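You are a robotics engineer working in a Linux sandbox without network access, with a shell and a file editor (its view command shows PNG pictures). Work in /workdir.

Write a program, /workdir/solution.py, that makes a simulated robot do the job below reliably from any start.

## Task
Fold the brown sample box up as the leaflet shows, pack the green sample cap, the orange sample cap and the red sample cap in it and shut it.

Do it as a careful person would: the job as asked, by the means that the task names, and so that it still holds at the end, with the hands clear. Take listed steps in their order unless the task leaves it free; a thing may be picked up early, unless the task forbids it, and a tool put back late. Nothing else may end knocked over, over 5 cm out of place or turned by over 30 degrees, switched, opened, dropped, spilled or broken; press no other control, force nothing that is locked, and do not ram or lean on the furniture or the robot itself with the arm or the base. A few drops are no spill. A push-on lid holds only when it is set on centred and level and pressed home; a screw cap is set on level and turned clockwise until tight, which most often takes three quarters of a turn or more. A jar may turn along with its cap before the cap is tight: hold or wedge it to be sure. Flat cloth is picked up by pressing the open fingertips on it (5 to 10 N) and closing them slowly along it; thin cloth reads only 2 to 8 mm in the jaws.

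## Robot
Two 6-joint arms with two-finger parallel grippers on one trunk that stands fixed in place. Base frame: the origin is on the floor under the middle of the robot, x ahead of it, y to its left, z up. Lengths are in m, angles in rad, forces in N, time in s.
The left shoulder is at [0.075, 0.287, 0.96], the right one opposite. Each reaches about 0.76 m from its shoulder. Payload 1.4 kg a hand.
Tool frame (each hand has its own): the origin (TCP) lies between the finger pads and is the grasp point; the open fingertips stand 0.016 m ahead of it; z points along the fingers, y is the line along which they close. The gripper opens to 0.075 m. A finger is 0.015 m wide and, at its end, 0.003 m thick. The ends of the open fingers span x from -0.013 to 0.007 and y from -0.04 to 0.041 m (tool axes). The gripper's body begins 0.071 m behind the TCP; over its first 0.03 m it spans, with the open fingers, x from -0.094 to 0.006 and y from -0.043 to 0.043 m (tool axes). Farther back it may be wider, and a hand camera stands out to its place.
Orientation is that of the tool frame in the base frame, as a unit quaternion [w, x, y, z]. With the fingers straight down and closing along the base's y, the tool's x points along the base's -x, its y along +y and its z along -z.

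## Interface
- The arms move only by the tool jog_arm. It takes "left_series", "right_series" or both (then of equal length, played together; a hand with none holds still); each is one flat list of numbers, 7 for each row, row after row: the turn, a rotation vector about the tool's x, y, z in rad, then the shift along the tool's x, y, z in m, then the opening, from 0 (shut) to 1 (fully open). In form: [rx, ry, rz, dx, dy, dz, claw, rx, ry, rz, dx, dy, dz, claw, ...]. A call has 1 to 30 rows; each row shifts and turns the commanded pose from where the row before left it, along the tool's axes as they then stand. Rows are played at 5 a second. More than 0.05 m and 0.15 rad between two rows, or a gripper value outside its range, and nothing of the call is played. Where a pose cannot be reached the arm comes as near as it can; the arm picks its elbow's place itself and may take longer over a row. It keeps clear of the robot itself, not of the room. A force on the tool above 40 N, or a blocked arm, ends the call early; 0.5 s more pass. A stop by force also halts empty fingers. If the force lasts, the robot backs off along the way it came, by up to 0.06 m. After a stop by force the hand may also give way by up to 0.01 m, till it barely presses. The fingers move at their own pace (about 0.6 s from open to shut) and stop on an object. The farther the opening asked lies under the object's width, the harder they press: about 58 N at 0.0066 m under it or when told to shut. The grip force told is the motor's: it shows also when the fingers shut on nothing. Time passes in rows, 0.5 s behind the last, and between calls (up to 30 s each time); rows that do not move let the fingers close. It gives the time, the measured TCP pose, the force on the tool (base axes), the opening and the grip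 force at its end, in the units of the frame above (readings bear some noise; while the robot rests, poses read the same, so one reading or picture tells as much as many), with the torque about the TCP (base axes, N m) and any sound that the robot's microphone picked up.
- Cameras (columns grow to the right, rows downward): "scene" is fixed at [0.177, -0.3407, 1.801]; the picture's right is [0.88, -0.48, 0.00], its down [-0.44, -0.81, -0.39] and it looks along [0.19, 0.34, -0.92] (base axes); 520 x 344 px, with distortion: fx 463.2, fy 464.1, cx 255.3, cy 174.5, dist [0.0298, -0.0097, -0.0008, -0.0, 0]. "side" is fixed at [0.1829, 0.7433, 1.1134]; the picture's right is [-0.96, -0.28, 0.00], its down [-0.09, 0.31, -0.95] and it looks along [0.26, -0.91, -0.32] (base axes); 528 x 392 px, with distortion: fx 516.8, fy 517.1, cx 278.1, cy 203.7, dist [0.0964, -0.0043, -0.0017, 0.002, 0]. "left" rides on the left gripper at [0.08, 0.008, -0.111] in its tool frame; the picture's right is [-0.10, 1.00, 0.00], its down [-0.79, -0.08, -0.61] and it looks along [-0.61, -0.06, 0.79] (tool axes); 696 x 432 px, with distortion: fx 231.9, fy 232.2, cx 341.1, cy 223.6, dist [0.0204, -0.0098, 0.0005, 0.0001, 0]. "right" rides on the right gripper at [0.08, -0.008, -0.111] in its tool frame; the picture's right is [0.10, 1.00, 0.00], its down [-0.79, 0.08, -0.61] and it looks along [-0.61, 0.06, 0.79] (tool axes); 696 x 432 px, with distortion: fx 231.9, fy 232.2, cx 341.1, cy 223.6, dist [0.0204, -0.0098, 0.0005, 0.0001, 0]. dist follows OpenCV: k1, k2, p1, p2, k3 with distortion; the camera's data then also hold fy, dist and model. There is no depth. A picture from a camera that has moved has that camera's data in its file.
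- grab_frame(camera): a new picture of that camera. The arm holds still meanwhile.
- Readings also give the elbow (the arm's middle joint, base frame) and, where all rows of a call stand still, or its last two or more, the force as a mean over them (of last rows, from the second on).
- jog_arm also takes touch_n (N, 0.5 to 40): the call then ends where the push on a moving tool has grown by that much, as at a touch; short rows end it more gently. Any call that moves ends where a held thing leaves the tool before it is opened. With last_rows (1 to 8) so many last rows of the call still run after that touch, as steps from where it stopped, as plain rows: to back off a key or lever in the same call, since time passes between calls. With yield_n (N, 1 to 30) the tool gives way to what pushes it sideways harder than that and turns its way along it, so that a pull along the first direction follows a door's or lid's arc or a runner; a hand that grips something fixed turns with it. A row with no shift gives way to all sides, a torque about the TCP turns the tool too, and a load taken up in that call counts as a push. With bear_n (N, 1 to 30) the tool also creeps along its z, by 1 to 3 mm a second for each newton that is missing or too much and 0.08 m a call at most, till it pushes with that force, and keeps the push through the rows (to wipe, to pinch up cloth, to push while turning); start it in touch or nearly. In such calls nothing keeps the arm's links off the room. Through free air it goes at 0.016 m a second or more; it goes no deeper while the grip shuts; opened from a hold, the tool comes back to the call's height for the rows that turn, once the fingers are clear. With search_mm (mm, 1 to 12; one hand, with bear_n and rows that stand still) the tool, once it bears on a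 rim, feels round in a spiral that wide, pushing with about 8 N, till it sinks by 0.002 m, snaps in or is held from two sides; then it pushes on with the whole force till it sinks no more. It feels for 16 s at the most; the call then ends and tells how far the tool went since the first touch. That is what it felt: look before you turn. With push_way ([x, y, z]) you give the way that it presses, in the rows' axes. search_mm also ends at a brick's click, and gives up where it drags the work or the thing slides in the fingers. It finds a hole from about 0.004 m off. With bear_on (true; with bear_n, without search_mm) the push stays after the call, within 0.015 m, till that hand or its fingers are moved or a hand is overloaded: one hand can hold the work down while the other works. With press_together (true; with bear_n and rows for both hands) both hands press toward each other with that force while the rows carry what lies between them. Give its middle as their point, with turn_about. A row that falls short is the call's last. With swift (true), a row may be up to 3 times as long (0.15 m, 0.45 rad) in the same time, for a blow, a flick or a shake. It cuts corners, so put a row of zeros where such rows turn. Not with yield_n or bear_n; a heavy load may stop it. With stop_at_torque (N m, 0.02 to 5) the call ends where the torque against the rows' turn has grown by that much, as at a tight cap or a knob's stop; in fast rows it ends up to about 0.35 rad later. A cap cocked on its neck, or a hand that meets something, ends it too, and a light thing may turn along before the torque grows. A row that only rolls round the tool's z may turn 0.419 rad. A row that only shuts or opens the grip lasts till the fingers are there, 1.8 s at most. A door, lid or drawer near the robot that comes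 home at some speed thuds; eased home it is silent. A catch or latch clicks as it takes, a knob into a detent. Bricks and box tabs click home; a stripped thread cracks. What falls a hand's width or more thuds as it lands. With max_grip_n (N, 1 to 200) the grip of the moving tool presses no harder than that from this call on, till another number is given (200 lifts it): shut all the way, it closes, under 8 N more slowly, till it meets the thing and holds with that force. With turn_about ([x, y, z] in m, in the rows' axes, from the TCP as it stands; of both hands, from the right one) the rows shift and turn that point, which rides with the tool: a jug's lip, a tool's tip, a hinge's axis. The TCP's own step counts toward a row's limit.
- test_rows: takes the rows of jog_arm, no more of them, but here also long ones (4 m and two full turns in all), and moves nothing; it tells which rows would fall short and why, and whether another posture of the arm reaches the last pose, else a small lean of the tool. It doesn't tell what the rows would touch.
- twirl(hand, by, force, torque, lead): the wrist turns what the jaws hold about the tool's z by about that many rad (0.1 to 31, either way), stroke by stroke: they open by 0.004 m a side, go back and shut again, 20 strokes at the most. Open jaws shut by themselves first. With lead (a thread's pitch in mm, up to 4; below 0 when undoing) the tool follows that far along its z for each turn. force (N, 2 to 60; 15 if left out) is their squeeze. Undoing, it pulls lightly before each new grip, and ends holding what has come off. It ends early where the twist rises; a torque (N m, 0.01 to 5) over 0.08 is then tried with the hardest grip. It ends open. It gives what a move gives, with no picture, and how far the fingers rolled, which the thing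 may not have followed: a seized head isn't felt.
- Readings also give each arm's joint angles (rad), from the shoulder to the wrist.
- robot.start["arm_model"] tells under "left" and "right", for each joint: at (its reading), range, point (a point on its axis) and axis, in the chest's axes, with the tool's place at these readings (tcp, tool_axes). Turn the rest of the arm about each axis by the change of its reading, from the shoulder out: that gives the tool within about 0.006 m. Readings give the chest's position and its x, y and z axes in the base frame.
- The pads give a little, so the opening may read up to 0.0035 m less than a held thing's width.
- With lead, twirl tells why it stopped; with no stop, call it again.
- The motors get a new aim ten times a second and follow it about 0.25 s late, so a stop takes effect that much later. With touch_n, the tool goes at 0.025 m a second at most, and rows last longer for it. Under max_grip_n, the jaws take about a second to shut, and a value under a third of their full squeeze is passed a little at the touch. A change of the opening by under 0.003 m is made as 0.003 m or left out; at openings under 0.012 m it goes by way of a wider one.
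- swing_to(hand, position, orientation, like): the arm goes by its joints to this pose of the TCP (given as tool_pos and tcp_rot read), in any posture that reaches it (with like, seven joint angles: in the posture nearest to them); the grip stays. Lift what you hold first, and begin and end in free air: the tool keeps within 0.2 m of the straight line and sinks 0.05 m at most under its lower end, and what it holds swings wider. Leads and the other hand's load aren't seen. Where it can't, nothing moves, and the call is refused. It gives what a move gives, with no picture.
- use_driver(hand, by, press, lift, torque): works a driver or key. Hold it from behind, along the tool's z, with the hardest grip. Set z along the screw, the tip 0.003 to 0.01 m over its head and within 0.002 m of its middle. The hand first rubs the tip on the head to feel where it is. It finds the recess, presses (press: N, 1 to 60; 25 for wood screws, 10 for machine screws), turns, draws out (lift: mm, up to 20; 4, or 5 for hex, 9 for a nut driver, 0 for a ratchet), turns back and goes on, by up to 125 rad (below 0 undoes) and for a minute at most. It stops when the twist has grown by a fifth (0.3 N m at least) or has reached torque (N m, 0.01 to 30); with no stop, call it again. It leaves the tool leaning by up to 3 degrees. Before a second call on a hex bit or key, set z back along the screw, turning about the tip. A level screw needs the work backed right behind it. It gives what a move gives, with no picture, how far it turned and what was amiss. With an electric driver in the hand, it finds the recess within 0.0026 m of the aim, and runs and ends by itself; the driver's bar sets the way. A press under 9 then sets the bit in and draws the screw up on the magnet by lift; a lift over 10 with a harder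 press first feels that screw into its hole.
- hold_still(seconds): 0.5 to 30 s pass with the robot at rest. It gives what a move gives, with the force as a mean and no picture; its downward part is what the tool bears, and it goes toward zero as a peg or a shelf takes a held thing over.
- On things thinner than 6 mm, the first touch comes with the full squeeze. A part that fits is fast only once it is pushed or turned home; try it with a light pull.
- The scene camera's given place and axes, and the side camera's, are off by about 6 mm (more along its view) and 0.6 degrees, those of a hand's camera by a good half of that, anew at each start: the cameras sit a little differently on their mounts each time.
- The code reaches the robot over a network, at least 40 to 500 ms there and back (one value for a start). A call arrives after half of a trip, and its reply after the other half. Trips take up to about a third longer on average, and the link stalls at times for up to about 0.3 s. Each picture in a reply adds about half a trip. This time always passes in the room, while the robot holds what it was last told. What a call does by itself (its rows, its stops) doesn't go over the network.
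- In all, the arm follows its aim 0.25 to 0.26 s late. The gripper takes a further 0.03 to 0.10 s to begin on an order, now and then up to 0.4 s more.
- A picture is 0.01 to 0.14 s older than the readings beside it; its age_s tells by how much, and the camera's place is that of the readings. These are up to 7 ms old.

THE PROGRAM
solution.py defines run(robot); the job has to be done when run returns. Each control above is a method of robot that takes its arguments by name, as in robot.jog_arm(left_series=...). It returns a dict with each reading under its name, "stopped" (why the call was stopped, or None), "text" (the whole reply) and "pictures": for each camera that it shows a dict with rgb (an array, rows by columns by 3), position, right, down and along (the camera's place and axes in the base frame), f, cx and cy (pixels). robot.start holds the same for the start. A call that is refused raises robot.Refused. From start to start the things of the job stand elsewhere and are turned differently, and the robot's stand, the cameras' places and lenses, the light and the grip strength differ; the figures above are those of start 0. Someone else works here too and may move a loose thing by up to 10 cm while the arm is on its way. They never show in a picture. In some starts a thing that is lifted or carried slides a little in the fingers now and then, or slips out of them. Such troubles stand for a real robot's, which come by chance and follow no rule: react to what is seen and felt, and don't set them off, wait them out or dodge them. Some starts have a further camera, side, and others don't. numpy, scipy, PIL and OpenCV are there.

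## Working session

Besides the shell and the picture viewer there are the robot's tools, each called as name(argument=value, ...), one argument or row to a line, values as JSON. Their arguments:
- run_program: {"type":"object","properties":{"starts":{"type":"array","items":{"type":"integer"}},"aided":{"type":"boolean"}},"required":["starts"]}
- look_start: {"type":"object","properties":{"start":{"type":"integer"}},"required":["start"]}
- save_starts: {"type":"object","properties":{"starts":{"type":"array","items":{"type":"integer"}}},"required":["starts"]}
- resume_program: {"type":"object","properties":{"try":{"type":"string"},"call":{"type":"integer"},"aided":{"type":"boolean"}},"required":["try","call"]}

Start 0 reads:
t: 0.0
left_tool_pos: [0.2577, 0.0916, 1.002]
left_tcp_rot: [0.004, 0.004, 1.0, -0.002]
left_force: [-0.4, 0.0, 0.2]
left_moment: [0.0, -0.01, 0.01]
left_gripper_width: 0.0751
left_gripper_force: 0.0
left_joint angles: [0.714, 0.176, 0.0, 1.545, 1.412, 1.573, 0.703]
left_elbow: [0.1102, 0.257, 1.2201]
right_tool_pos: [0.3069, -0.54, 0.9519]
right_tcp_rot: [-0.001, 0.005, 1.0, -0.009]
right_force: [-0.5, 0.7, -0.3]
right_moment: [-0.02, 0.02, 0.04]
right_gripper_width: 0.0751
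right_gripper_force: 0.0
right_joint angles: [-0.684, 0.401, 0.0, 1.454, 1.278, 1.585, -0.674]
right_elbow: [0.1559, -0.378, 1.2028]
chest position: [0.0001, -0.0001, 0.96]
chest axes: [[1.0, 0.0, 0.0], [0.0, 1.0, 0.0], [0.0, 0.0, 1.0]]
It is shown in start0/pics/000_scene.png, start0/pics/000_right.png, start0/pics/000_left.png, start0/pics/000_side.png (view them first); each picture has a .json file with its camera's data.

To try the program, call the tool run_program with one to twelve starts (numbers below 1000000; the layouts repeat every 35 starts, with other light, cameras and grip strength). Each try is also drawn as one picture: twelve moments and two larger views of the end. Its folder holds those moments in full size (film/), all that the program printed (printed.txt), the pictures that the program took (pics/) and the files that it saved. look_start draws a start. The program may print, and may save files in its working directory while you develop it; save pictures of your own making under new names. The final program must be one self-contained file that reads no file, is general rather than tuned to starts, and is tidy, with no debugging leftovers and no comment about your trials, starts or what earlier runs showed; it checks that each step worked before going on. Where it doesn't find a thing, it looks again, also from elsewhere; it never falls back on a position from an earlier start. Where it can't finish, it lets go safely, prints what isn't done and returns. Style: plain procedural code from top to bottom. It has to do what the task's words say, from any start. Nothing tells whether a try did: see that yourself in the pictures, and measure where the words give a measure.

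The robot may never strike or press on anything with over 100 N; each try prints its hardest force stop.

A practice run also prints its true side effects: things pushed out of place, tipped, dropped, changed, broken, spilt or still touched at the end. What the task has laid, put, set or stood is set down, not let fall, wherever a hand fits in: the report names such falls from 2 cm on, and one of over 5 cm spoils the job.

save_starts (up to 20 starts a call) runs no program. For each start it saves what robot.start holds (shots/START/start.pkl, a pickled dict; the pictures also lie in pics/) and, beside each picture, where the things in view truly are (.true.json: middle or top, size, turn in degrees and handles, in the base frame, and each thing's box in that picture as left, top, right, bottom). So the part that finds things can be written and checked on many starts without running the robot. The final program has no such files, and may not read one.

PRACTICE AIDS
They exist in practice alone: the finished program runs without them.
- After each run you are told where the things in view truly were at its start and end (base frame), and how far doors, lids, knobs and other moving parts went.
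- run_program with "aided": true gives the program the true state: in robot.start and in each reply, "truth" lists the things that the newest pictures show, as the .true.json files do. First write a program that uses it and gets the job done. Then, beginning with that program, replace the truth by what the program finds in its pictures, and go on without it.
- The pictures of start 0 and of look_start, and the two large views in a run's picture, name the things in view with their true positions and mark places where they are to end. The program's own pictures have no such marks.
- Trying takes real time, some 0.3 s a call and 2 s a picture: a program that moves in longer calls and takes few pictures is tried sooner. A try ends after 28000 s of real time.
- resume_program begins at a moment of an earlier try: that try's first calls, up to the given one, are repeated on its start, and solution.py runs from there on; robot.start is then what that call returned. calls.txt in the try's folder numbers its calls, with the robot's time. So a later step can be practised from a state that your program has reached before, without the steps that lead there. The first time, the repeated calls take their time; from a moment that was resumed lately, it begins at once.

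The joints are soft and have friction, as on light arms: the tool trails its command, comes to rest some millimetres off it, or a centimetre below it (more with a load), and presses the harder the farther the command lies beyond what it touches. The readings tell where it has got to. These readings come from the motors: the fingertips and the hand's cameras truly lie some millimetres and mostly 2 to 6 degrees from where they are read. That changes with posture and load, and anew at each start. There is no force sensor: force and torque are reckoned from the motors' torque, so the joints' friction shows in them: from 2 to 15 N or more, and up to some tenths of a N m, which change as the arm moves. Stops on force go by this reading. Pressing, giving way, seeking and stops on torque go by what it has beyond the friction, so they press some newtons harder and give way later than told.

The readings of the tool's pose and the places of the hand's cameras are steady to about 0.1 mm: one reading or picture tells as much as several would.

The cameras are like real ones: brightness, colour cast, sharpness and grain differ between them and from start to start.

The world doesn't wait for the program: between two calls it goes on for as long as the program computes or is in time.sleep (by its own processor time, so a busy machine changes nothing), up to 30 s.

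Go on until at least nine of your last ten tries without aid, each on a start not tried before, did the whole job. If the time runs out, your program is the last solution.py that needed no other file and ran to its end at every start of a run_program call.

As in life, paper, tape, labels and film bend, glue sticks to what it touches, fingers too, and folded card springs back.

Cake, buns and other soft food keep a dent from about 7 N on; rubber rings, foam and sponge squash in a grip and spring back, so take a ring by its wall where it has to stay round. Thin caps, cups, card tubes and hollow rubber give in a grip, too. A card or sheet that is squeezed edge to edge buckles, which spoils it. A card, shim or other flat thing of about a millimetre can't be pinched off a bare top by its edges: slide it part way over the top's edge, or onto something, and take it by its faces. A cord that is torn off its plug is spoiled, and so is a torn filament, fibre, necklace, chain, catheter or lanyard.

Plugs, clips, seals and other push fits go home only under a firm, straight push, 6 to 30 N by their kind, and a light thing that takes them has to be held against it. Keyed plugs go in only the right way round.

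```bash
cd /workdir; ls -laR . | head -100; nproc; free -g; python3 -c "import numpy, scipy, cv2, PIL; print(numpy.__version__, scipy.__version__, cv2.__version__, PIL.__version__)"
```

```text
.:
total 16
drwxr-xr-x  4 agent agent 4096 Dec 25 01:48 .
drwxr-xr-x 22 root  root  4096 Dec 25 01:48 ..
drwxr-xr-x  2 agent agent 4096 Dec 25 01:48 pics
drwxr-xr-x  3 agent agent 4096 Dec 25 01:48 start0

./pics:
total 8
drwxr-xr-x 2 agent agent 4096 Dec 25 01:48 .
drwxr-xr-x 4 agent agent 4096 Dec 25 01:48 ..

./start0:
total 12
drwxr-xr-x 3 agent agent 4096 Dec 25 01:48 .
drwxr-xr-x 4 agent agent 4096 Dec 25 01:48 ..
drwxr-xr-x 2 agent agent 4096 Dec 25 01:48 pics

./start0/pics:
total 1344
drwxr-xr-x 2 agent agent   4096 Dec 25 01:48 .
drwxr-xr-x 3 agent agent   4096 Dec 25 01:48 ..
-rw-r--r-- 1 agent agent    276 Jan  1  1970 000_left.json
-rw-r--r-- 1 agent agent 369684 Jan  1  1970 000_left.png
-rw-r--r-- 1 agent agent    274 Jan  1  1970 000_right.json
-rw-r--r-- 1 agent agent 395497 Jan  1  1970 000_right.png
-rw-r--r-- 1 agent agent    273 Jan  1  1970 000_scene.json
-rw-r--r-- 1 agent agent 288816 Jan  1  1970 000_scene.png
-rw-r--r-- 1 agent agent    276 Jan  1  1970 000_side.json
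-rw-r--r-- 1 agent agent 287658 Jan  1  1970 000_side.png
2
               total        used        free      shared  buff/cache   available
Mem:               3           0           3           0           0           3
Swap:              0           0           0
2.3.5 1.16.1 4.12.0 12.3.0
```

View /workdir/start0/pics/000_scene.png

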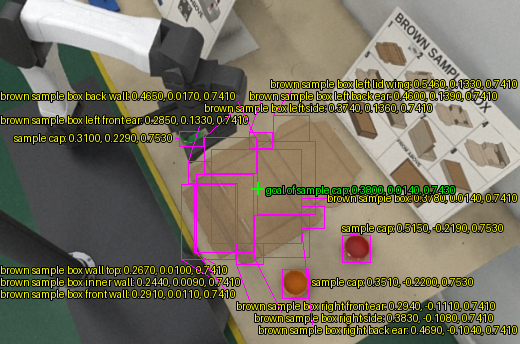

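View /workdir/start0/pics/000_right.png

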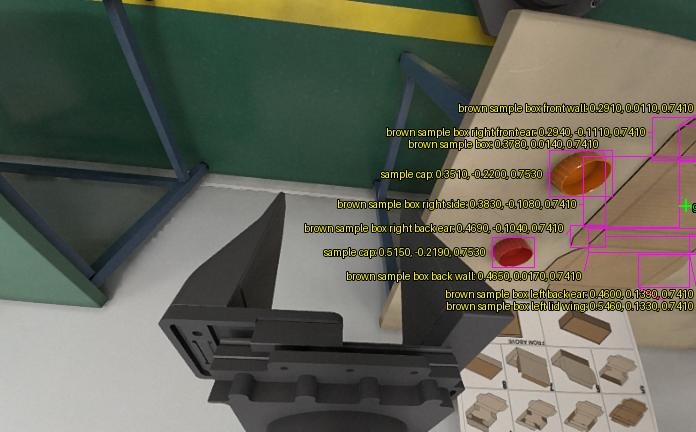

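View /workdir/start0/pics/000_left.png

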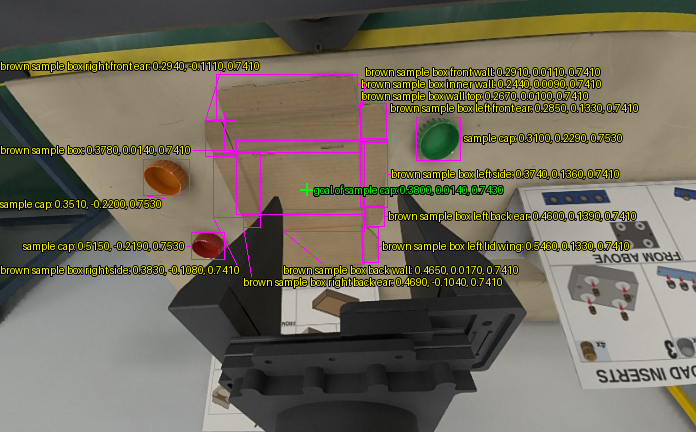

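View /workdir/start0/pics/000_side.png

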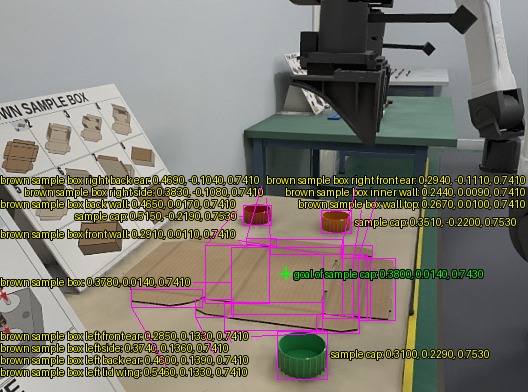

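save_starts(
  starts=[0,1,2,3,4,5,6,7,8,9,10,11,12,13,14,15,16,17,18,19],
)

```text
shots/0: start.pkl, pics/000_scene.true.json, pics/000_right.true.json, pics/000_left.true.json, pics/000_side.true.json
shots/1: start.pkl, pics/000_scene.true.json, pics/000_right.true.json, pics/000_left.true.json, pics/000_side.true.json
shots/2: start.pkl, pics/000_scene.true.json, pics/000_right.true.json, pics/000_left.true.json, pics/000_side.true.json
shots/3: start.pkl, pics/000_scene.true.json, pics/000_right.true.json, pics/000_left.true.json, pics/000_side.true.json
shots/4: start.pkl, pics/000_scene.true.json, pics/000_right.true.json, pics/000_left.true.json, pics/000_side.true.json
shots/5: start.pkl, pics/000_scene.true.json, pics/000_right.true.json, pics/000_left.true.json, pics/000_side.true.json
shots/6: start.pkl, pics/000_scene.true.json, pics/000_right.true.json, pics/000_left.true.json, pics/000_side.true.json
shots/7: start.pkl, pics/000_scene.true.json, pics/000_right.true.json, pics/000_left.true.json, pics/000_side.true.json
shots/8: start.pkl, pics/000_scene.true.json, pics/000_right.true.json, pics/000_left.true.json, pics/000_side.true.json
shots/9: start.pkl, pics/000_scene.true.json, pics/000_right.true.json, pics/000_left.true.json, pics/000_side.true.json
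shots/10: start.pkl, pics/000_scene.true.json, pics/000_right.true.json, pics/000_left.true.json, pics/000_side.true.json
shots/11: start.pkl, pics/000_scene.true.json, pics/000_right.true.json, pics/000_left.true.json, pics/000_side.true.json
shots/12: start.pkl, pics/000_scene.true.json, pics/000_right.true.json, pics/000_left.true.json, pics/000_side.true.json
shots/13: start.pkl, pics/000_scene.true.json, pics/000_right.true.json, pics/000_left.true.json, pics/000_side.true.json
shots/14: start.pkl, pics/000_scene.true.json, pics/000_right.true.json, pics/000_left.true.json, pics/000_side.true.json
shots/15: start.pkl, pics/000_scene.true.json, pics/000_right.true.json, pics/000_left.true.json, pics/000_side.true.json
shots/16: start.pkl, pics/000_scene.true.json, pics/000_right.true.json, pics/000_left.true.json, pics/000_side.true.json
shots/17: start.pkl, pics/000_scene.true.json, pics/000_right.true.json, pics/000_left.true.json, pics/000_side.true.json
shots/18: start.pkl, pics/000_scene.true.json, pics/000_right.true.json, pics/000_left.true.json, pics/000_side.true.json
shots/19: start.pkl, pics/000_scene.true.json, pics/000_right.true.json, pics/000_left.true.json, pics/000_side.true.json
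```

```bash
cd /workdir; cat start0/pics/*.json; ls -R shots | head -50; ls pics | head
```

```text
{"position": [0.1764, 0.0999, 1.1124], "right": [0.1056, 0.9944, -0.0025], "down": [0.783, -0.0817, 0.6167], "along": [0.613, -0.0671, -0.7873], "f": 231.9, "cx": 341.1, "cy": 223.6, "fy": 232.2, "dist": [0.0204, -0.0098, 0.0005, 0.0001, 0], "model": "radial", "age_s": 0.102}{"position": [0.2268, -0.5458, 1.0623], "right": [-0.0875, 0.996, -0.0159], "down": [0.79, 0.0791, 0.608], "along": [0.6069, 0.0406, -0.7938], "f": 231.9, "cx": 341.1, "cy": 223.6, "fy": 232.2, "dist": [0.0204, -0.0098, 0.0005, 0.0001, 0], "model": "radial", "age_s": 0.109}{"position": [0.177, -0.3407, 1.801], "right": [0.8772, -0.4801, 0.0], "down": [-0.4424, -0.8084, -0.3882], "along": [0.1864, 0.3406, -0.9216], "f": 463.2, "cx": 255.3, "cy": 174.5, "fy": 464.1, "dist": [0.0298, -0.0097, -0.0008, -0.0, 0], "model": "radial", "age_s": 0.09}{"position": [0.1829, 0.7433, 1.1134], "right": [-0.9613, -0.2754, 0.0], "down": [-0.0877, 0.3062, -0.9479], "along": [0.261, -0.9113, -0.3186], "f": 516.8, "cx": 278.1, "cy": 203.7, "fy": 517.1, "dist": [0.0964, -0.0043, -0.0017, 0.002, 0], "model": "radial", "age_s": 0.098}shots:
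0
1
10
11
12
13
14
15
16
17
18
19
2
3
4
5
6
7
8
9

shots/0:
pics
start.pkl

shots/0/pics:
000_left.json
000_left.png
000_left.true.json
000_right.json
000_right.png
000_right.true.json
000_scene.json
000_scene.png
000_scene.true.json
000_side.json
000_side.png
000_side.true.json

shots/1:
pics
start.pkl

shots/1/pics:
000_left.json
000_left.png
000_left.true.json
000_right.json
000_right.png
```

```bash
cd /workdir; cat shots/0/pics/000_scene.true.json; echo; python3 -c "
import pickle
s=pickle.load(open('shots/0/start.pkl','rb'))
for k,v in s.items():
    if k=='pictures':
        for c,p in v.items(): print(c,{kk:(vv if kk!='rgb' else vv.shape) for kk,vv in p.items()})
    else: print(k,repr(v))
"
mkdir -p v; python3 -c "
from PIL import Image
for c in ['scene','side','left','right']:
    im=Image.open(f'shots/0/pics/000_{c}.png'); im.resize((im.width*3 if c in('scene','side') else im.width*2,im.height*3 if c in ('scene','side') else im.height*2),Image.LANCZOS).save(f'v/s0_{c}.png')
"
```

```text
{"time_s": 0.0, "things": [{"name": "brown sample box", "centre": [0.378, 0.014, 0.741], "size": [0.203, 0.133, 0.003], "yaw": -88.0, "tilt": 0, "foot_top_z": [0.74, 0.743], "box": [211, 149, 301, 243]}, {"name": "sample cap", "centre": [0.31, 0.229, 0.753], "size": [0.058, 0.058, 0.026], "yaw": -104.0, "tilt": 0, "foot_top_z": [0.74, 0.766], "box": [179, 131, 203, 146]}, {"name": "brown sample box inside", "top": [0.38, 0.014, 0.743], "size": [0.176, 0.096], "yaw": -88.0}, {"name": "sample cap", "centre": [0.351, -0.22, 0.753], "size": [0.058, 0.058, 0.026], "yaw": 77.0, "tilt": 0, "foot_top_z": [0.74, 0.766], "box": [282, 269, 308, 298]}, {"name": "sample cap", "centre": [0.515, -0.219, 0.753], "size": [0.058, 0.058, 0.026], "yaw": 14.0, "tilt": 0, "foot_top_z": [0.74, 0.766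], "box": [342, 235, 370, 262]}, {"name": "brown sample box left front ear", "centre": [0.285, 0.133, 0.741], "handles": [[0.266, 0.123, 0.741]], "moves": "turns", "axis": [-0.04, 1.0, 0.0], "pivot": [0.31, 0.134, 0.741], "now": 0.0, "shut_open": [90.0, 0.0], "box": [188, 161, 211, 183]}, {"name": "brown sample box wall top", "centre": [0.267, 0.01, 0.741], "moves": "turns", "axis": [-0.04, 1.0, 0.0], "pivot": [0.271, 0.01, 0.741], "now": -0.0, "shut_open": [90.0, 0.0], "box": [194, 183, 237, 252]}, {"name": "brown sample box inner wall", "centre": [0.244, 0.009, 0.741], "handles": [[0.232, 0.009, 0.741]], "moves": "turns", "axis": [-0.04, 1.0, 0.0], "pivot": [0.264, 0.01, 0.741], "now": 0.0, "shut_open": [90.0, 0.0], "box": [181, 184, 235, 259]}, {"name": "brown sample box front wall", "centre": [0.291, 0.011, 0.741], "moves": "turns", "axis": [-0.04, 1.0, 0.0], "pivot": [0.312, 0.012, 0.741], "now": -0.0, "shut_open": [90.0, 0.0], "box": [196, 174, 253, 252]}, {"name": "brown sample box left side", "centre": [0.374, 0.136, 0.741], "moves": "turns", "axis": [1.0, 0.04, 0.0], "pivot": [0.374, 0.115, 0.741], "now": 0.0, "shut_open": [90.0, 0.0], "box": [204, 137, 256, 173]}, {"name": "brown sample box right front ear", "centre": [0.294, -0.111, 0.741], "handles": [[0.274, -0.108, 0.741]], "moves": "turns", "axis": [-0.04, 1.0, 0.0], "pivot": [0.32, -0.111, 0.741], "now": 0.0, "shut_open": [90.0, 0.0], "box": [236, 243, 263, 264]}, {"name": "brown sample box left back ear", "centre": [0.46, 0.139, 0.741], "handles": [[0.478, 0.131, 0.741]], "moves": "turns", "axis": [0.04, -1.0, 0.0], "pivot": [0.437, 0.139, 0.741], "now": 0.0, "shut_open": [90.0, 0.0], "box": [249, 132, 272, 148]}, {"name": "brown sample box back wall", "centre": [0.465, 0.017, 0.741], "moves": "turns", "axis":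 [0.04, -1.0, 0.0], "pivot": [0.445, 0.017, 0.741], "now": -0.0, "shut_open": [90.0, 0.0], "box": [257, 141, 315, 214]}, {"name": "brown sample box right side", "centre": [0.383, -0.108, 0.741], "moves": "turns", "axis": [-1.0, -0.04, 0.0], "pivot": [0.382, -0.087, 0.741], "now": 0.0, "shut_open": [90.0, 0.0], "box": [254, 215, 309, 257]}, {"name": "brown sample box right back ear", "centre": [0.469, -0.104, 0.741], "handles": [[0.486, -0.1, 0.741]], "moves": "turns", "axis": [0.04, -1.0, 0.0], "pivot": [0.446, -0.106, 0.741], "now": 0.0, "shut_open": [90.0, 0.0], "box": [301, 206, 324, 228]}, {"name": "brown sample box left lid wing", "centre": [0.546, 0.133, 0.741], "handles": [[0.554, 0.143, 0.741]], "moves": "turns", "axis": [1.0, 0.04, 0.0], "pivot": [0.544, 0.117, 0.741], "now": 0.0, "shut_open": [90.0, 0.0], "box": [273, 115, 309, 141]}]}
stopped None
text 't: 0.0\nleft_tool_pos: [0.2577, 0.0916, 1.002]\nleft_tcp_rot: [0.004, 0.004, 1.0, -0.002]\nleft_force: [-0.4, 0.0, 0.2]\nleft_moment: [0.0, -0.01, 0.01]\nleft_gripper_width: 0.0751\nleft_gripper_force: 0.0\nleft_joint angles: [0.714, 0.176, 0.0, 1.545, 1.412, 1.573, 0.703]\nleft_elbow: [0.1102, 0.257, 1.2201]\nright_tool_pos: [0.3069, -0.54, 0.9519]\nright_tcp_rot: [-0.001, 0.005, 1.0, -0.009]\nright_force: [-0.5, 0.7, -0.3]\nright_moment: [-0.02, 0.02, 0.04]\nright_gripper_width: 0.0751\nright_gripper_force: 0.0\nright_joint angles: [-0.684, 0.401, 0.0, 1.454, 1.278, 1.585, -0.674]\nright_elbow: [0.1559, -0.378, 1.2028]\nchest position: [0.0001, -0.0001, 0.96]\nchest axes: [[1.0, 0.0, 0.0], [0.0, 1.0, 0.0], [0.0, 0.0, 1.0]]'
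t 0.0
left_tool_pos [0.2577, 0.0916, 1.002]
left_tcp_rot [0.004, 0.004, 1.0, -0.002]
left_force [-0.4, 0.0, 0.2]
left_moment [0.0, -0.01, 0.01]
left_gripper_width 0.0751
left_gripper_force 0.0
left_joint angles [0.714, 0.176, 0.0, 1.545, 1.412, 1.573, 0.703]
left_elbow [0.1102, 0.257, 1.2201]
right_tool_pos [0.3069, -0.54, 0.9519]
right_tcp_rot [-0.001, 0.005, 1.0, -0.009]
right_force [-0.5, 0.7, -0.3]
right_moment [-0.02, 0.02, 0.04]
right_gripper_width 0.0751
right_gripper_force 0.0
right_joint angles [-0.684, 0.401, 0.0, 1.454, 1.278, 1.585, -0.674]
right_elbow [0.1559, -0.378, 1.2028]
chest position [0.0001, -0.0001, 0.96]
chest axes [[1.0, 0.0, 0.0], [0.0, 1.0, 0.0], [0.0, 0.0, 1.0]]
scene {'position': array([ 0.177 , -0.3407,  1.801 ]), 'right': array([ 0.8772, -0.4801,  0.    ]), 'down': array([-0.4424, -0.8084, -0.3882]), 'along': array([ 0.1864,  0.3406, -0.9216]), 'f': 463.2, 'cx': 255.3, 'cy': 174.5, 'fy': 464.1, 'dist': array([ 0.0298, -0.0097, -0.0008, -0.    ,  0.    ]), 'model': 'radial', 'age_s': 0.09, 'rgb': (344, 520, 3)}
right {'position': array([ 0.2268, -0.5458,  1.0623]), 'right': array([-0.0875,  0.996 , -0.0159]), 'down': array([0.79  , 0.0791, 0.608 ]), 'along': array([ 0.6069,  0.0406, -0.7938]), 'f': 231.9, 'cx': 341.1, 'cy': 223.6, 'fy': 232.2, 'dist': array([ 0.0204, -0.0098,  0.0005,  0.0001,  0.    ]), 'model': 'radial', 'age_s': 0.109, 'rgb': (432, 696, 3)}
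left {'position': array([0.1764, 0.0999, 1.1124]), 'right': array([ 0.1056,  0.9944, -0.0025]), 'down': array([ 0.783 , -0.0817,  0.6167]), 'along': array([ 0.613 , -0.0671, -0.7873]), 'f': 231.9, 'cx': 341.1, 'cy': 223.6, 'fy': 232.2, 'dist': array([ 0.0204, -0.0098,  0.0005,  0.0001,  0.    ]), 'model': 'radial', 'age_s': 0.102, 'rgb': (432, 696, 3)}
side {'position': array([0.1829, 0.7433, 1.1134]), 'right': array([-0.9613, -0.2754,  0.    ]), 'down': array([-0.0877,  0.3062, -0.9479]), 'along': array([ 0.261 , -0.9113, -0.3186]), 'f': 516.8, 'cx': 278.1, 'cy': 203.7, 'fy': 517.1, 'dist': array([ 0.0964, -0.0043, -0.0017,  0.002 ,  0.    ]), 'model': 'radial', 'age_s': 0.098, 'rgb': (392, 528, 3)}
arm_model {'left': {'at': [0.71367, 0.1761, 0.0, 1.54531, 1.41249, 1.57272, 0.70407], 'range': [[-2.58309, 3.01942], [-1.53589, 2.05949], [0.0, 0.0], [0.03491, 3.05433], [-1.53589, 1.53589], [0.03491, 3.10669], [-2.05949, 2.05949]], 'point': [[0.06, 0.3, -0.0409], [0.0751, 0.2869, 0.0], [0.0751, 0.2869, 0.0], [0.1101, 0.2566, 0.2599], [0.3, 0.0922, 0.2825], [0.3303, 0.066, 0.2088], [0.3007, 0.0917, 0.1732]], 'axis': [[0.0, 0.0, -1.0], [0.6546, 0.756, 0.0], [0.0, 0.0, 0.0], [0.6546, 0.756, 0.0], [0.6546, 0.756, 0.0], [0.756, -0.6546, 0.0077], [-0.0071, 0.0035, 1.0]], 'slides': [False, False, False, False, False, False, False], 'tcp': [0.2576, 0.0916, 0.0419], 'tool_axes': [[-0.9999, 0.0095, -0.0071], [0.0095, 1.0, -0.0035], [0.0071, -0.0035, -1.0]]}, 'right': {'at': [-0.68417, 0.40177, 0.0, 1.45351, 1.27741, 1.58511, -0.673], 'range': [[-2.58309, 3.01942], [-1.53589, 2.05949], [0.0, 0.0], [0.03491, 3.05433], [-1.53589, 1.53589], [0.03491, 3.10669], [-2.05949, 2.05949]], 'point': [[0.06, -0.3, -0.0409], [0.0755, -0.3126, 0.0], [0.0755, -0.3126, 0.0], [0.1555, -0.3779, 0.243],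 [0.3508, -0.5372, 0.2318], [0.3819, -0.5626, 0.1581], [0.3512, -0.5382, 0.1225]], 'axis': [[0.0, 0.0, 1.0], [0.6321, 0.7749, 0.0], [0.0, 0.0, 0.0], [0.6321, 0.7749, 0.0], [0.6321, 0.7749, 0.0], [-0.7749, 0.6321, -0.0089], [-0.0022, -0.0167, -0.9999]], 'slides': [False, False, False, False, False, False, False], 'tcp': [0.3069, -0.5399, -0.0084], 'tool_axes': [[-0.9999, 0.0113, 0.002], [0.0113, 0.9998, -0.0168], [-0.0022, -0.0167, -0.9999]]}}
```

View /workdir/v/s0_scene.png

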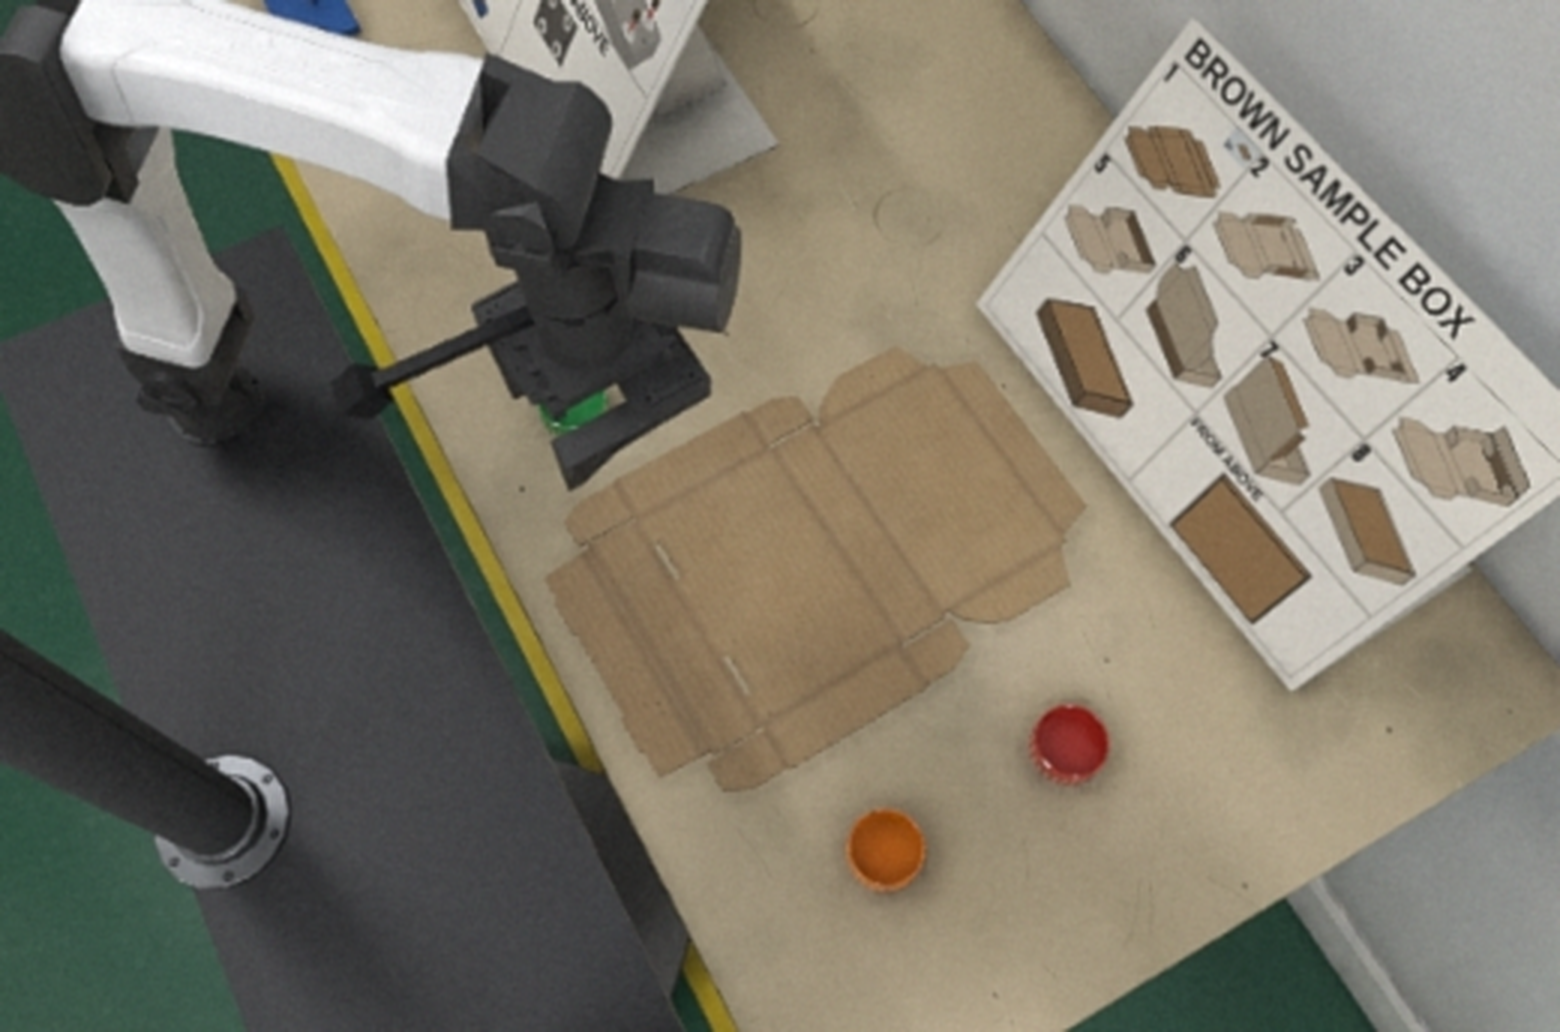

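View /workdir/v/s0_side.png

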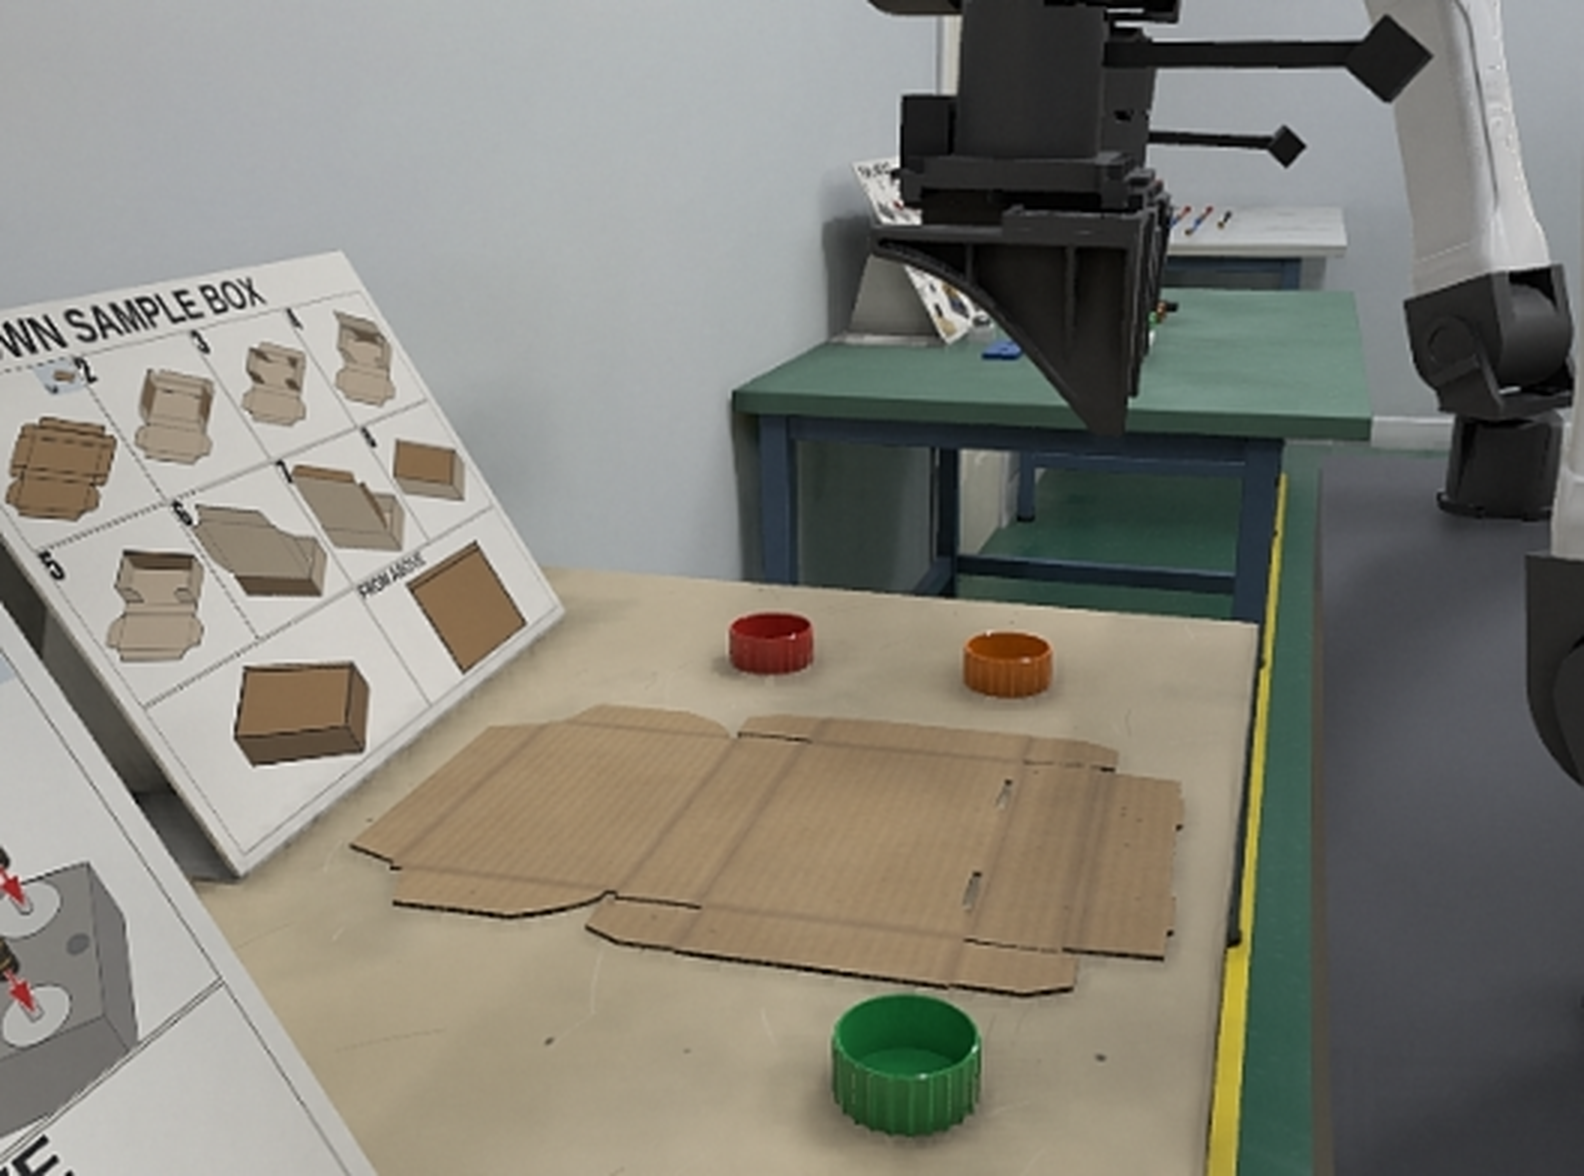

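View /workdir/v/s0_left.png

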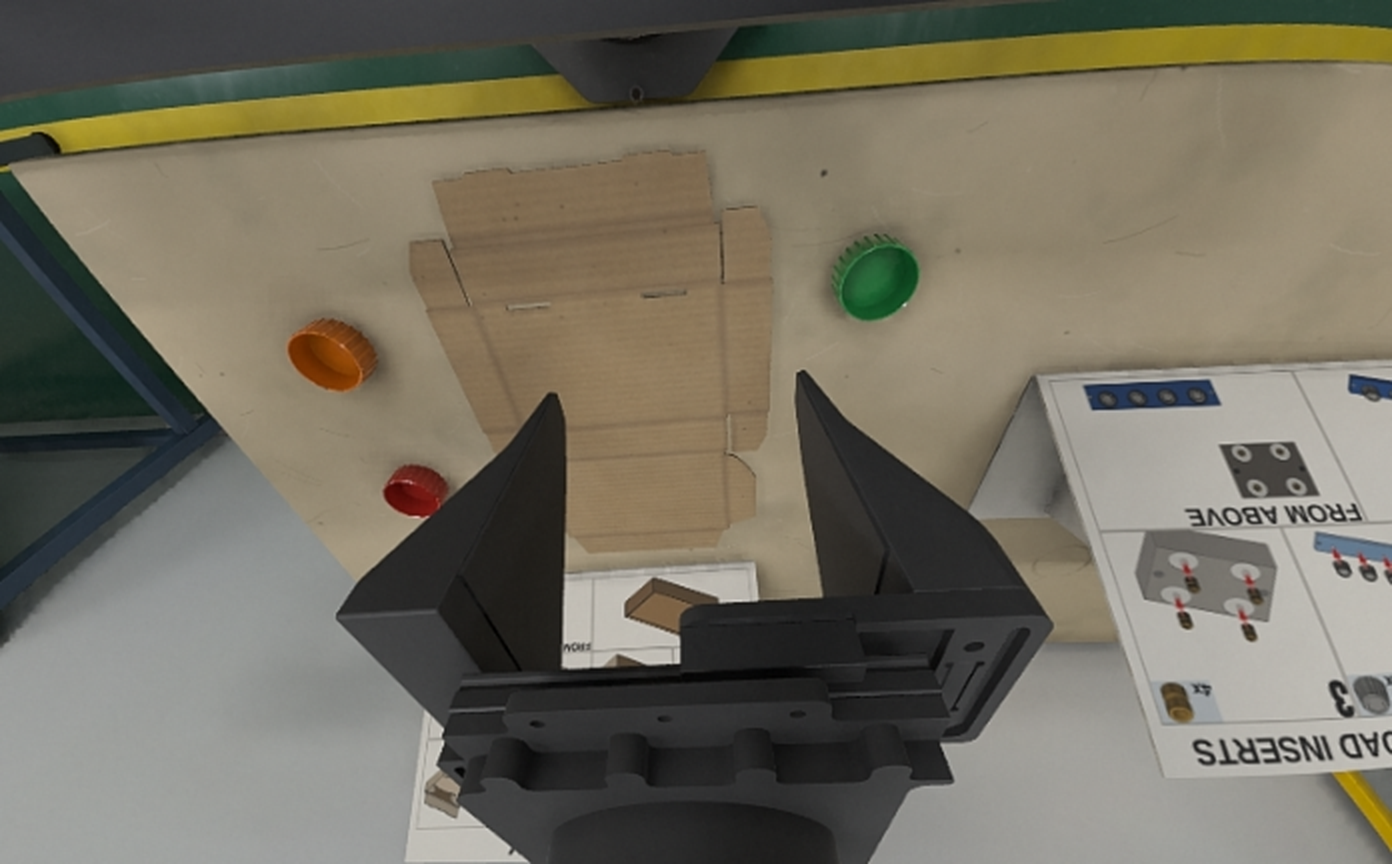

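```bash
cd /workdir; python3 -c "
from PIL import Image
W=Image.new('RGB',(520*4,344*3))
for i in range(12):
    W.paste(Image.open(f'shots/{i}/pics/000_scene.png'),((i%4)*520,(i//4)*344))
W.save('v/all.png')
"
python3 -c "
import json,glob,pickle
for i in range(20):
    T={}
    caps=[]
    for f in glob.glob(f'shots/{i}/pics/*.true.json'):
        for t in json.load(open(f))['things']:
            if t['name']=='sample cap':
                c=(tuple(t['centre']),tuple(t['size']))
                if c not in caps: caps.append(c)
            else: T[t['name']]=t
    b=T.get('brown sample box')
    s=pickle.load(open(f'shots/{i}/start.pkl','rb'))
    print(i,b and (b['centre'],b['size'],b['yaw']),caps,[k for k in T if not k.startswith('brown')], s['chest position'], [k for k in ('scene','side') if k in s])
print(sorted(T))
"
```

```text
0 ([0.378, 0.014, 0.741], [0.203, 0.133, 0.003], -88.0) [((0.31, 0.229, 0.753), (0.058, 0.058, 0.026)), ((0.351, -0.22, 0.753), (0.058, 0.058, 0.026)), ((0.515, -0.219, 0.753), (0.058, 0.058, 0.026))] [] [0.0001, -0.0001, 0.96] []
1 ([0.289, -0.057, 0.741], [0.203, 0.133, 0.003], -52.0) [((0.25, 0.273, 0.753), (0.058, 0.058, 0.026)), ((0.534, -0.185, 0.753), (0.058, 0.058, 0.026)), ((0.391, -0.27, 0.753), (0.058, 0.058, 0.026))] [] [0.0002, -0.0002, 0.9601] []
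2 ([0.377, -0.04, 0.741], [0.203, 0.133, 0.003], -166.0) [((0.368, 0.231, 0.753), (0.058, 0.058, 0.026)), ((0.272, -0.4, 0.753), (0.058, 0.058, 0.026)), ((0.415, -0.38, 0.753), (0.058, 0.058, 0.026))] [] [-0.0001, 0.0, 0.9601] []
3 ([0.353, 0.03, 0.741], [0.203, 0.133, 0.003], -91.0) [((0.325, 0.279, 0.753), (0.058, 0.058, 0.026)), ((0.22, -0.245, 0.753), (0.058, 0.058, 0.026)), ((0.368, -0.28, 0.753), (0.058, 0.058, 0.026))] [] [-0.0001, 0.0, 0.9599] []
4 ([0.437, 0.03, 0.741], [0.203, 0.133, 0.003], -81.0) [((0.423, 0.367, 0.753), (0.058, 0.058, 0.026)), ((0.483, -0.169, 0.753), (0.058, 0.058, 0.026)), ((0.624, -0.123, 0.753), (0.058, 0.058, 0.026))] [] [0.0, -0.0001, 0.9599] []
5 ([0.405, 0.022, 0.741], [0.203, 0.133, 0.003], -98.0) [((0.404, 0.298, 0.753), (0.058, 0.058, 0.026)), ((0.377, -0.256, 0.753), (0.058, 0.058, 0.026)), ((0.36, -0.146, 0.753), (0.058, 0.058, 0.026))] [] [0.0001, 0.0, 0.9601] []
6 ([0.374, 0.055, 0.741], [0.203, 0.133, 0.003], -131.0) [((0.328, 0.314, 0.753), (0.058, 0.058, 0.026)), ((0.287, -0.224, 0.753), (0.058, 0.058, 0.026)), ((0.381, -0.226, 0.753), (0.058, 0.058, 0.026))] [] [-0.0002, -0.0001, 0.9599] []
7 ([0.503, 0.077, 0.741], [0.203, 0.133, 0.003], -170.0) [((0.505, 0.373, 0.753), (0.058, 0.058, 0.026)), ((0.359, -0.161, 0.753), (0.058, 0.058, 0.026)), ((0.453, -0.267, 0.753), (0.058, 0.058, 0.026))] [] [0.0001, 0.0001, 0.9601] []
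8 ([0.392, 0.092, 0.741], [0.203, 0.133, 0.003], 159.0) [((0.242, 0.33, 0.753), (0.058, 0.058, 0.026)), ((0.516, -0.111, 0.753), (0.058, 0.058, 0.026)), ((0.38, -0.232, 0.753), (0.058, 0.058, 0.026))] [] [-0.0001, 0.0, 0.9602] []
9 ([0.405, -0.002, 0.741], [0.203, 0.133, 0.003], -35.0) [((0.306, 0.235, 0.753), (0.058, 0.058, 0.026)), ((0.273, -0.202, 0.753), (0.058, 0.058, 0.026)), ((0.461, -0.264, 0.753), (0.058, 0.058, 0.026))] [] [0.0, -0.0001, 0.9601] []
10 ([0.442, 0.059, 0.741], [0.203, 0.133, 0.003], -65.0) [((0.335, 0.277, 0.753), (0.058, 0.058, 0.026)), ((0.435, -0.186, 0.753), (0.058, 0.058, 0.026)), ((0.528, -0.191, 0.753), (0.058, 0.058, 0.026))] [] [-0.0, 0.0001, 0.96] []
11 ([0.487, -0.045, 0.741], [0.203, 0.133, 0.003], 73.0) [((0.377, 0.207, 0.753), (0.058, 0.058, 0.026)), ((0.349, -0.268, 0.753), (0.058, 0.058, 0.026)), ((0.463, -0.367, 0.753), (0.058, 0.058, 0.026))] [] [-0.0001, -0.0002, 0.96] []
12 ([0.417, 0.109, 0.741], [0.203, 0.133, 0.003], -107.0) [((0.418, 0.438, 0.753), (0.058, 0.058, 0.026)), ((0.362, -0.093, 0.753), (0.058, 0.058, 0.026)), ((0.46, -0.112, 0.753), (0.058, 0.058, 0.026))] [] [0.0001, 0.0001, 0.9598] []
13 ([0.339, -0.031, 0.741], [0.203, 0.133, 0.003], -96.0) [((0.345, 0.28, 0.753), (0.058, 0.058, 0.026)), ((0.285, -0.318, 0.753), (0.058, 0.058, 0.026)), ((0.402, -0.29, 0.753), (0.058, 0.058, 0.026))] [] [-0.0, 0.0, 0.96] []
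14 ([0.343, -0.08, 0.741], [0.203, 0.133, 0.003], -110.0) [((0.443, 0.119, 0.753), (0.058, 0.058, 0.026)), ((0.273, -0.288, 0.753), (0.058, 0.058, 0.026)), ((0.459, -0.352, 0.753), (0.058, 0.058, 0.026))] [] [-0.0, -0.0001, 0.9599] []
15 ([0.521, 0.067, 0.741], [0.203, 0.133, 0.003], 75.0) [((0.425, 0.335, 0.753), (0.058, 0.058, 0.026)), ((0.325, -0.224, 0.753), (0.058, 0.058, 0.026)), ((0.549, -0.189, 0.753), (0.058, 0.058, 0.026))] [] [-0.0002, 0.0001, 0.9599] []
16 ([0.333, 0.033, 0.741], [0.203, 0.133, 0.003], -74.0) [((0.317, 0.256, 0.753), (0.058, 0.058, 0.026)), ((0.251, -0.234, 0.753), (0.058, 0.058, 0.026)), ((0.422, -0.25, 0.753), (0.058, 0.058, 0.026))] [] [-0.0001, 0.0001, 0.9601] []
17 ([0.359, -0.011, 0.741], [0.203, 0.133, 0.003], -99.0) [((0.399, 0.197, 0.753), (0.058, 0.058, 0.026)), ((0.328, -0.286, 0.753), (0.058, 0.058, 0.026)), ((0.52, -0.23, 0.753), (0.058, 0.058, 0.026))] [] [-0.0, -0.0002, 0.96] []
18 ([0.483, 0.087, 0.741], [0.203, 0.133, 0.003], 140.0) [((0.454, 0.342, 0.753), (0.058, 0.058, 0.026)), ((0.35, -0.316, 0.753), (0.058, 0.058, 0.026)), ((0.55, -0.151, 0.753), (0.058, 0.058, 0.026))] [] [-0.0, -0.0001, 0.9598] []
19 ([0.318, 0.105, 0.741], [0.203, 0.133, 0.003], -101.0) [((0.433, 0.299, 0.753), (0.058, 0.058, 0.026)), ((0.285, -0.11, 0.753), (0.058, 0.058, 0.026)), ((0.388, -0.142, 0.753), (0.058, 0.058, 0.026))] [] [0.0001, 0.0001, 0.9599] []
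['brown sample box', 'brown sample box back wall', 'brown sample box front wall', 'brown sample box inner wall', 'brown sample box inside', 'brown sample box left back ear', 'brown sample box left front ear', 'brown sample box left side', 'brown sample box right back ear', 'brown sample box right front ear', 'brown sample box right lid wing', 'brown sample box right side', 'brown sample box wall top']
```

View /workdir/v/all.png

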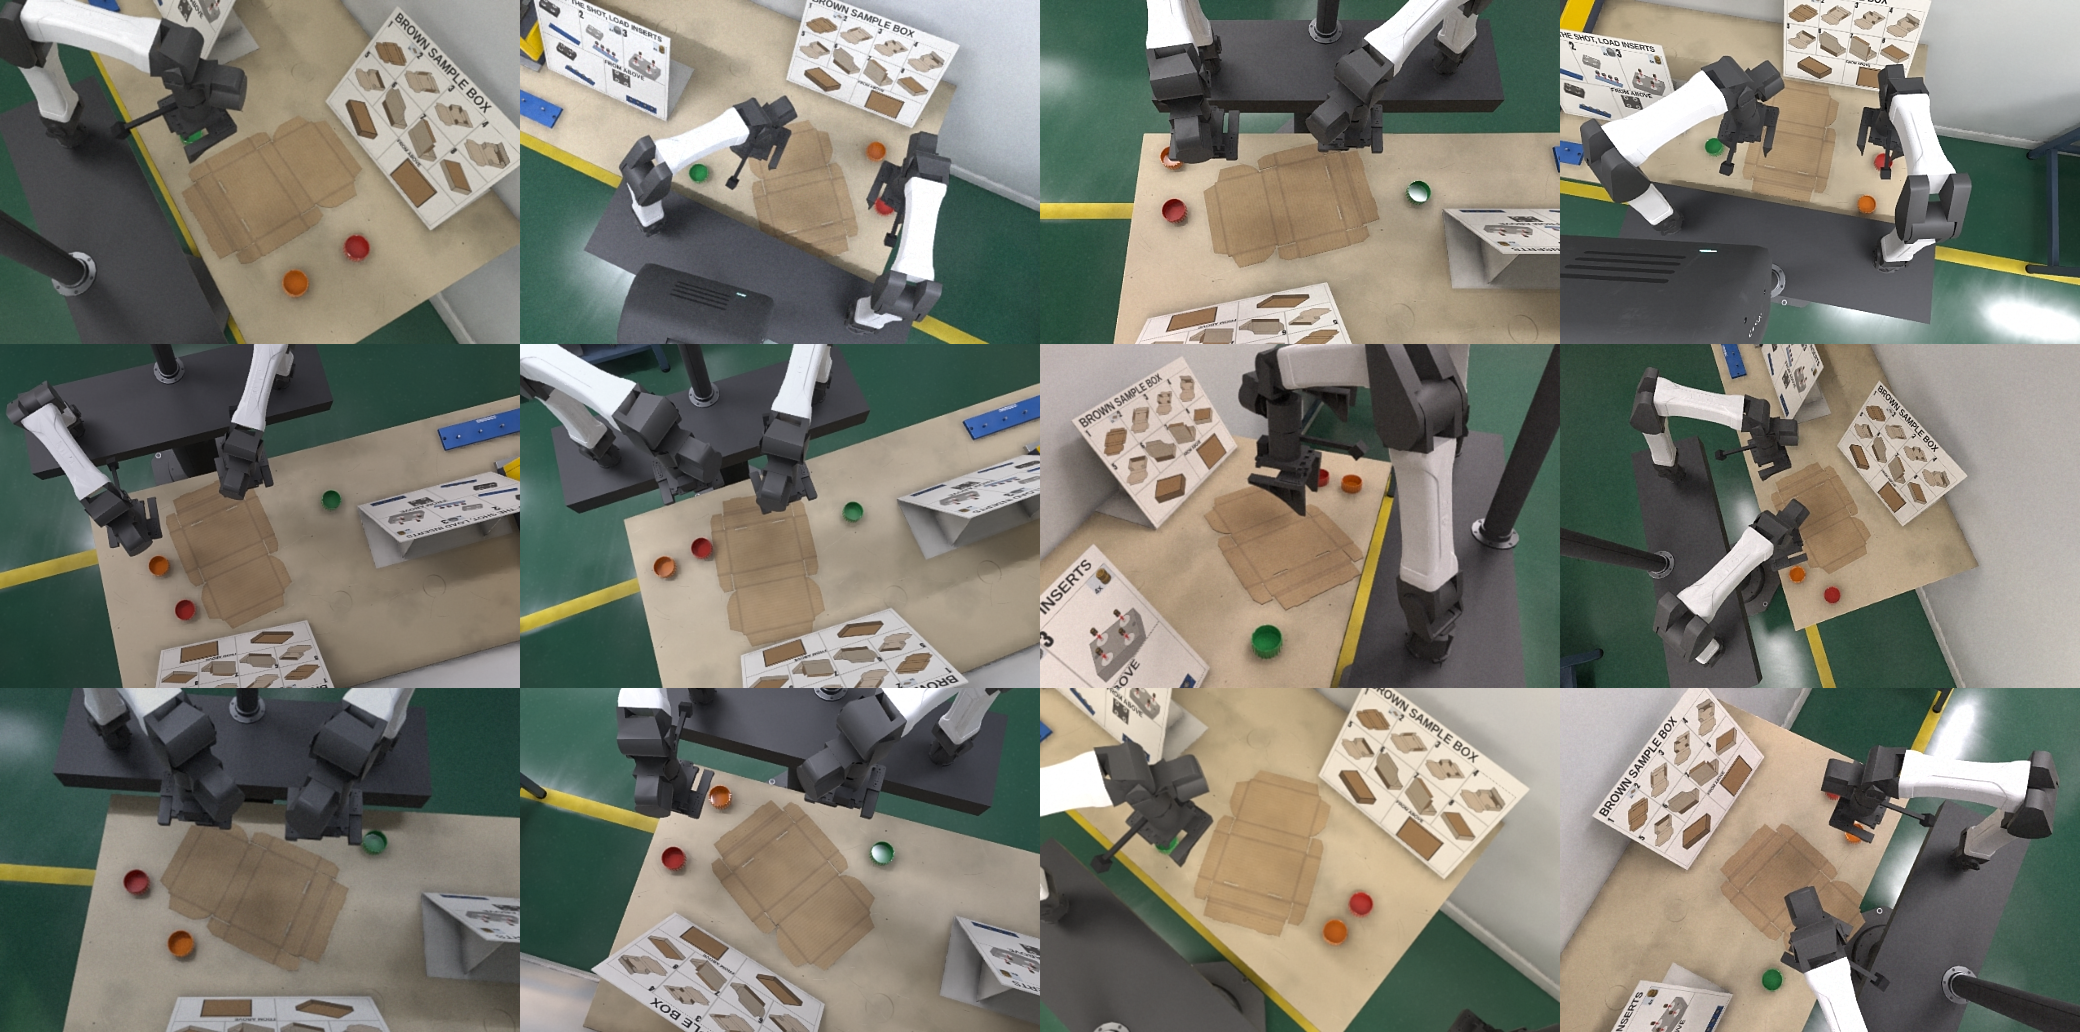

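save_starts(
  starts=[20,21,22,23,24,25,26,27,28,29,30,31,32,33,34],
)

```text
shots/20: start.pkl, pics/000_scene.true.json, pics/000_right.true.json, pics/000_left.true.json, pics/000_side.true.json
shots/21: start.pkl, pics/000_scene.true.json, pics/000_right.true.json, pics/000_left.true.json, pics/000_side.true.json
shots/22: start.pkl, pics/000_scene.true.json, pics/000_right.true.json, pics/000_left.true.json, pics/000_side.true.json
shots/23: start.pkl, pics/000_scene.true.json, pics/000_right.true.json, pics/000_left.true.json, pics/000_side.true.json
shots/24: start.pkl, pics/000_scene.true.json, pics/000_right.true.json, pics/000_left.true.json, pics/000_side.true.json
shots/25: start.pkl, pics/000_scene.true.json, pics/000_right.true.json, pics/000_left.true.json, pics/000_side.true.json
shots/26: start.pkl, pics/000_scene.true.json, pics/000_right.true.json, pics/000_left.true.json, pics/000_side.true.json
shots/27: start.pkl, pics/000_scene.true.json, pics/000_right.true.json, pics/000_left.true.json, pics/000_side.true.json
shots/28: start.pkl, pics/000_scene.true.json, pics/000_right.true.json, pics/000_left.true.json, pics/000_side.true.json
shots/29: start.pkl, pics/000_scene.true.json, pics/000_right.true.json, pics/000_left.true.json, pics/000_side.true.json
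shots/30: start.pkl, pics/000_scene.true.json, pics/000_right.true.json, pics/000_left.true.json, pics/000_side.true.json
shots/31: start.pkl, pics/000_scene.true.json, pics/000_right.true.json, pics/000_left.true.json, pics/000_side.true.json
shots/32: start.pkl, pics/000_scene.true.json, pics/000_right.true.json, pics/000_left.true.json, pics/000_side.true.json
shots/33: start.pkl, pics/000_scene.true.json, pics/000_right.true.json, pics/000_left.true.json, pics/000_side.true.json
shots/34: start.pkl, pics/000_scene.true.json, pics/000_right.true.json, pics/000_left.true.json, pics/000_side.true.json
```

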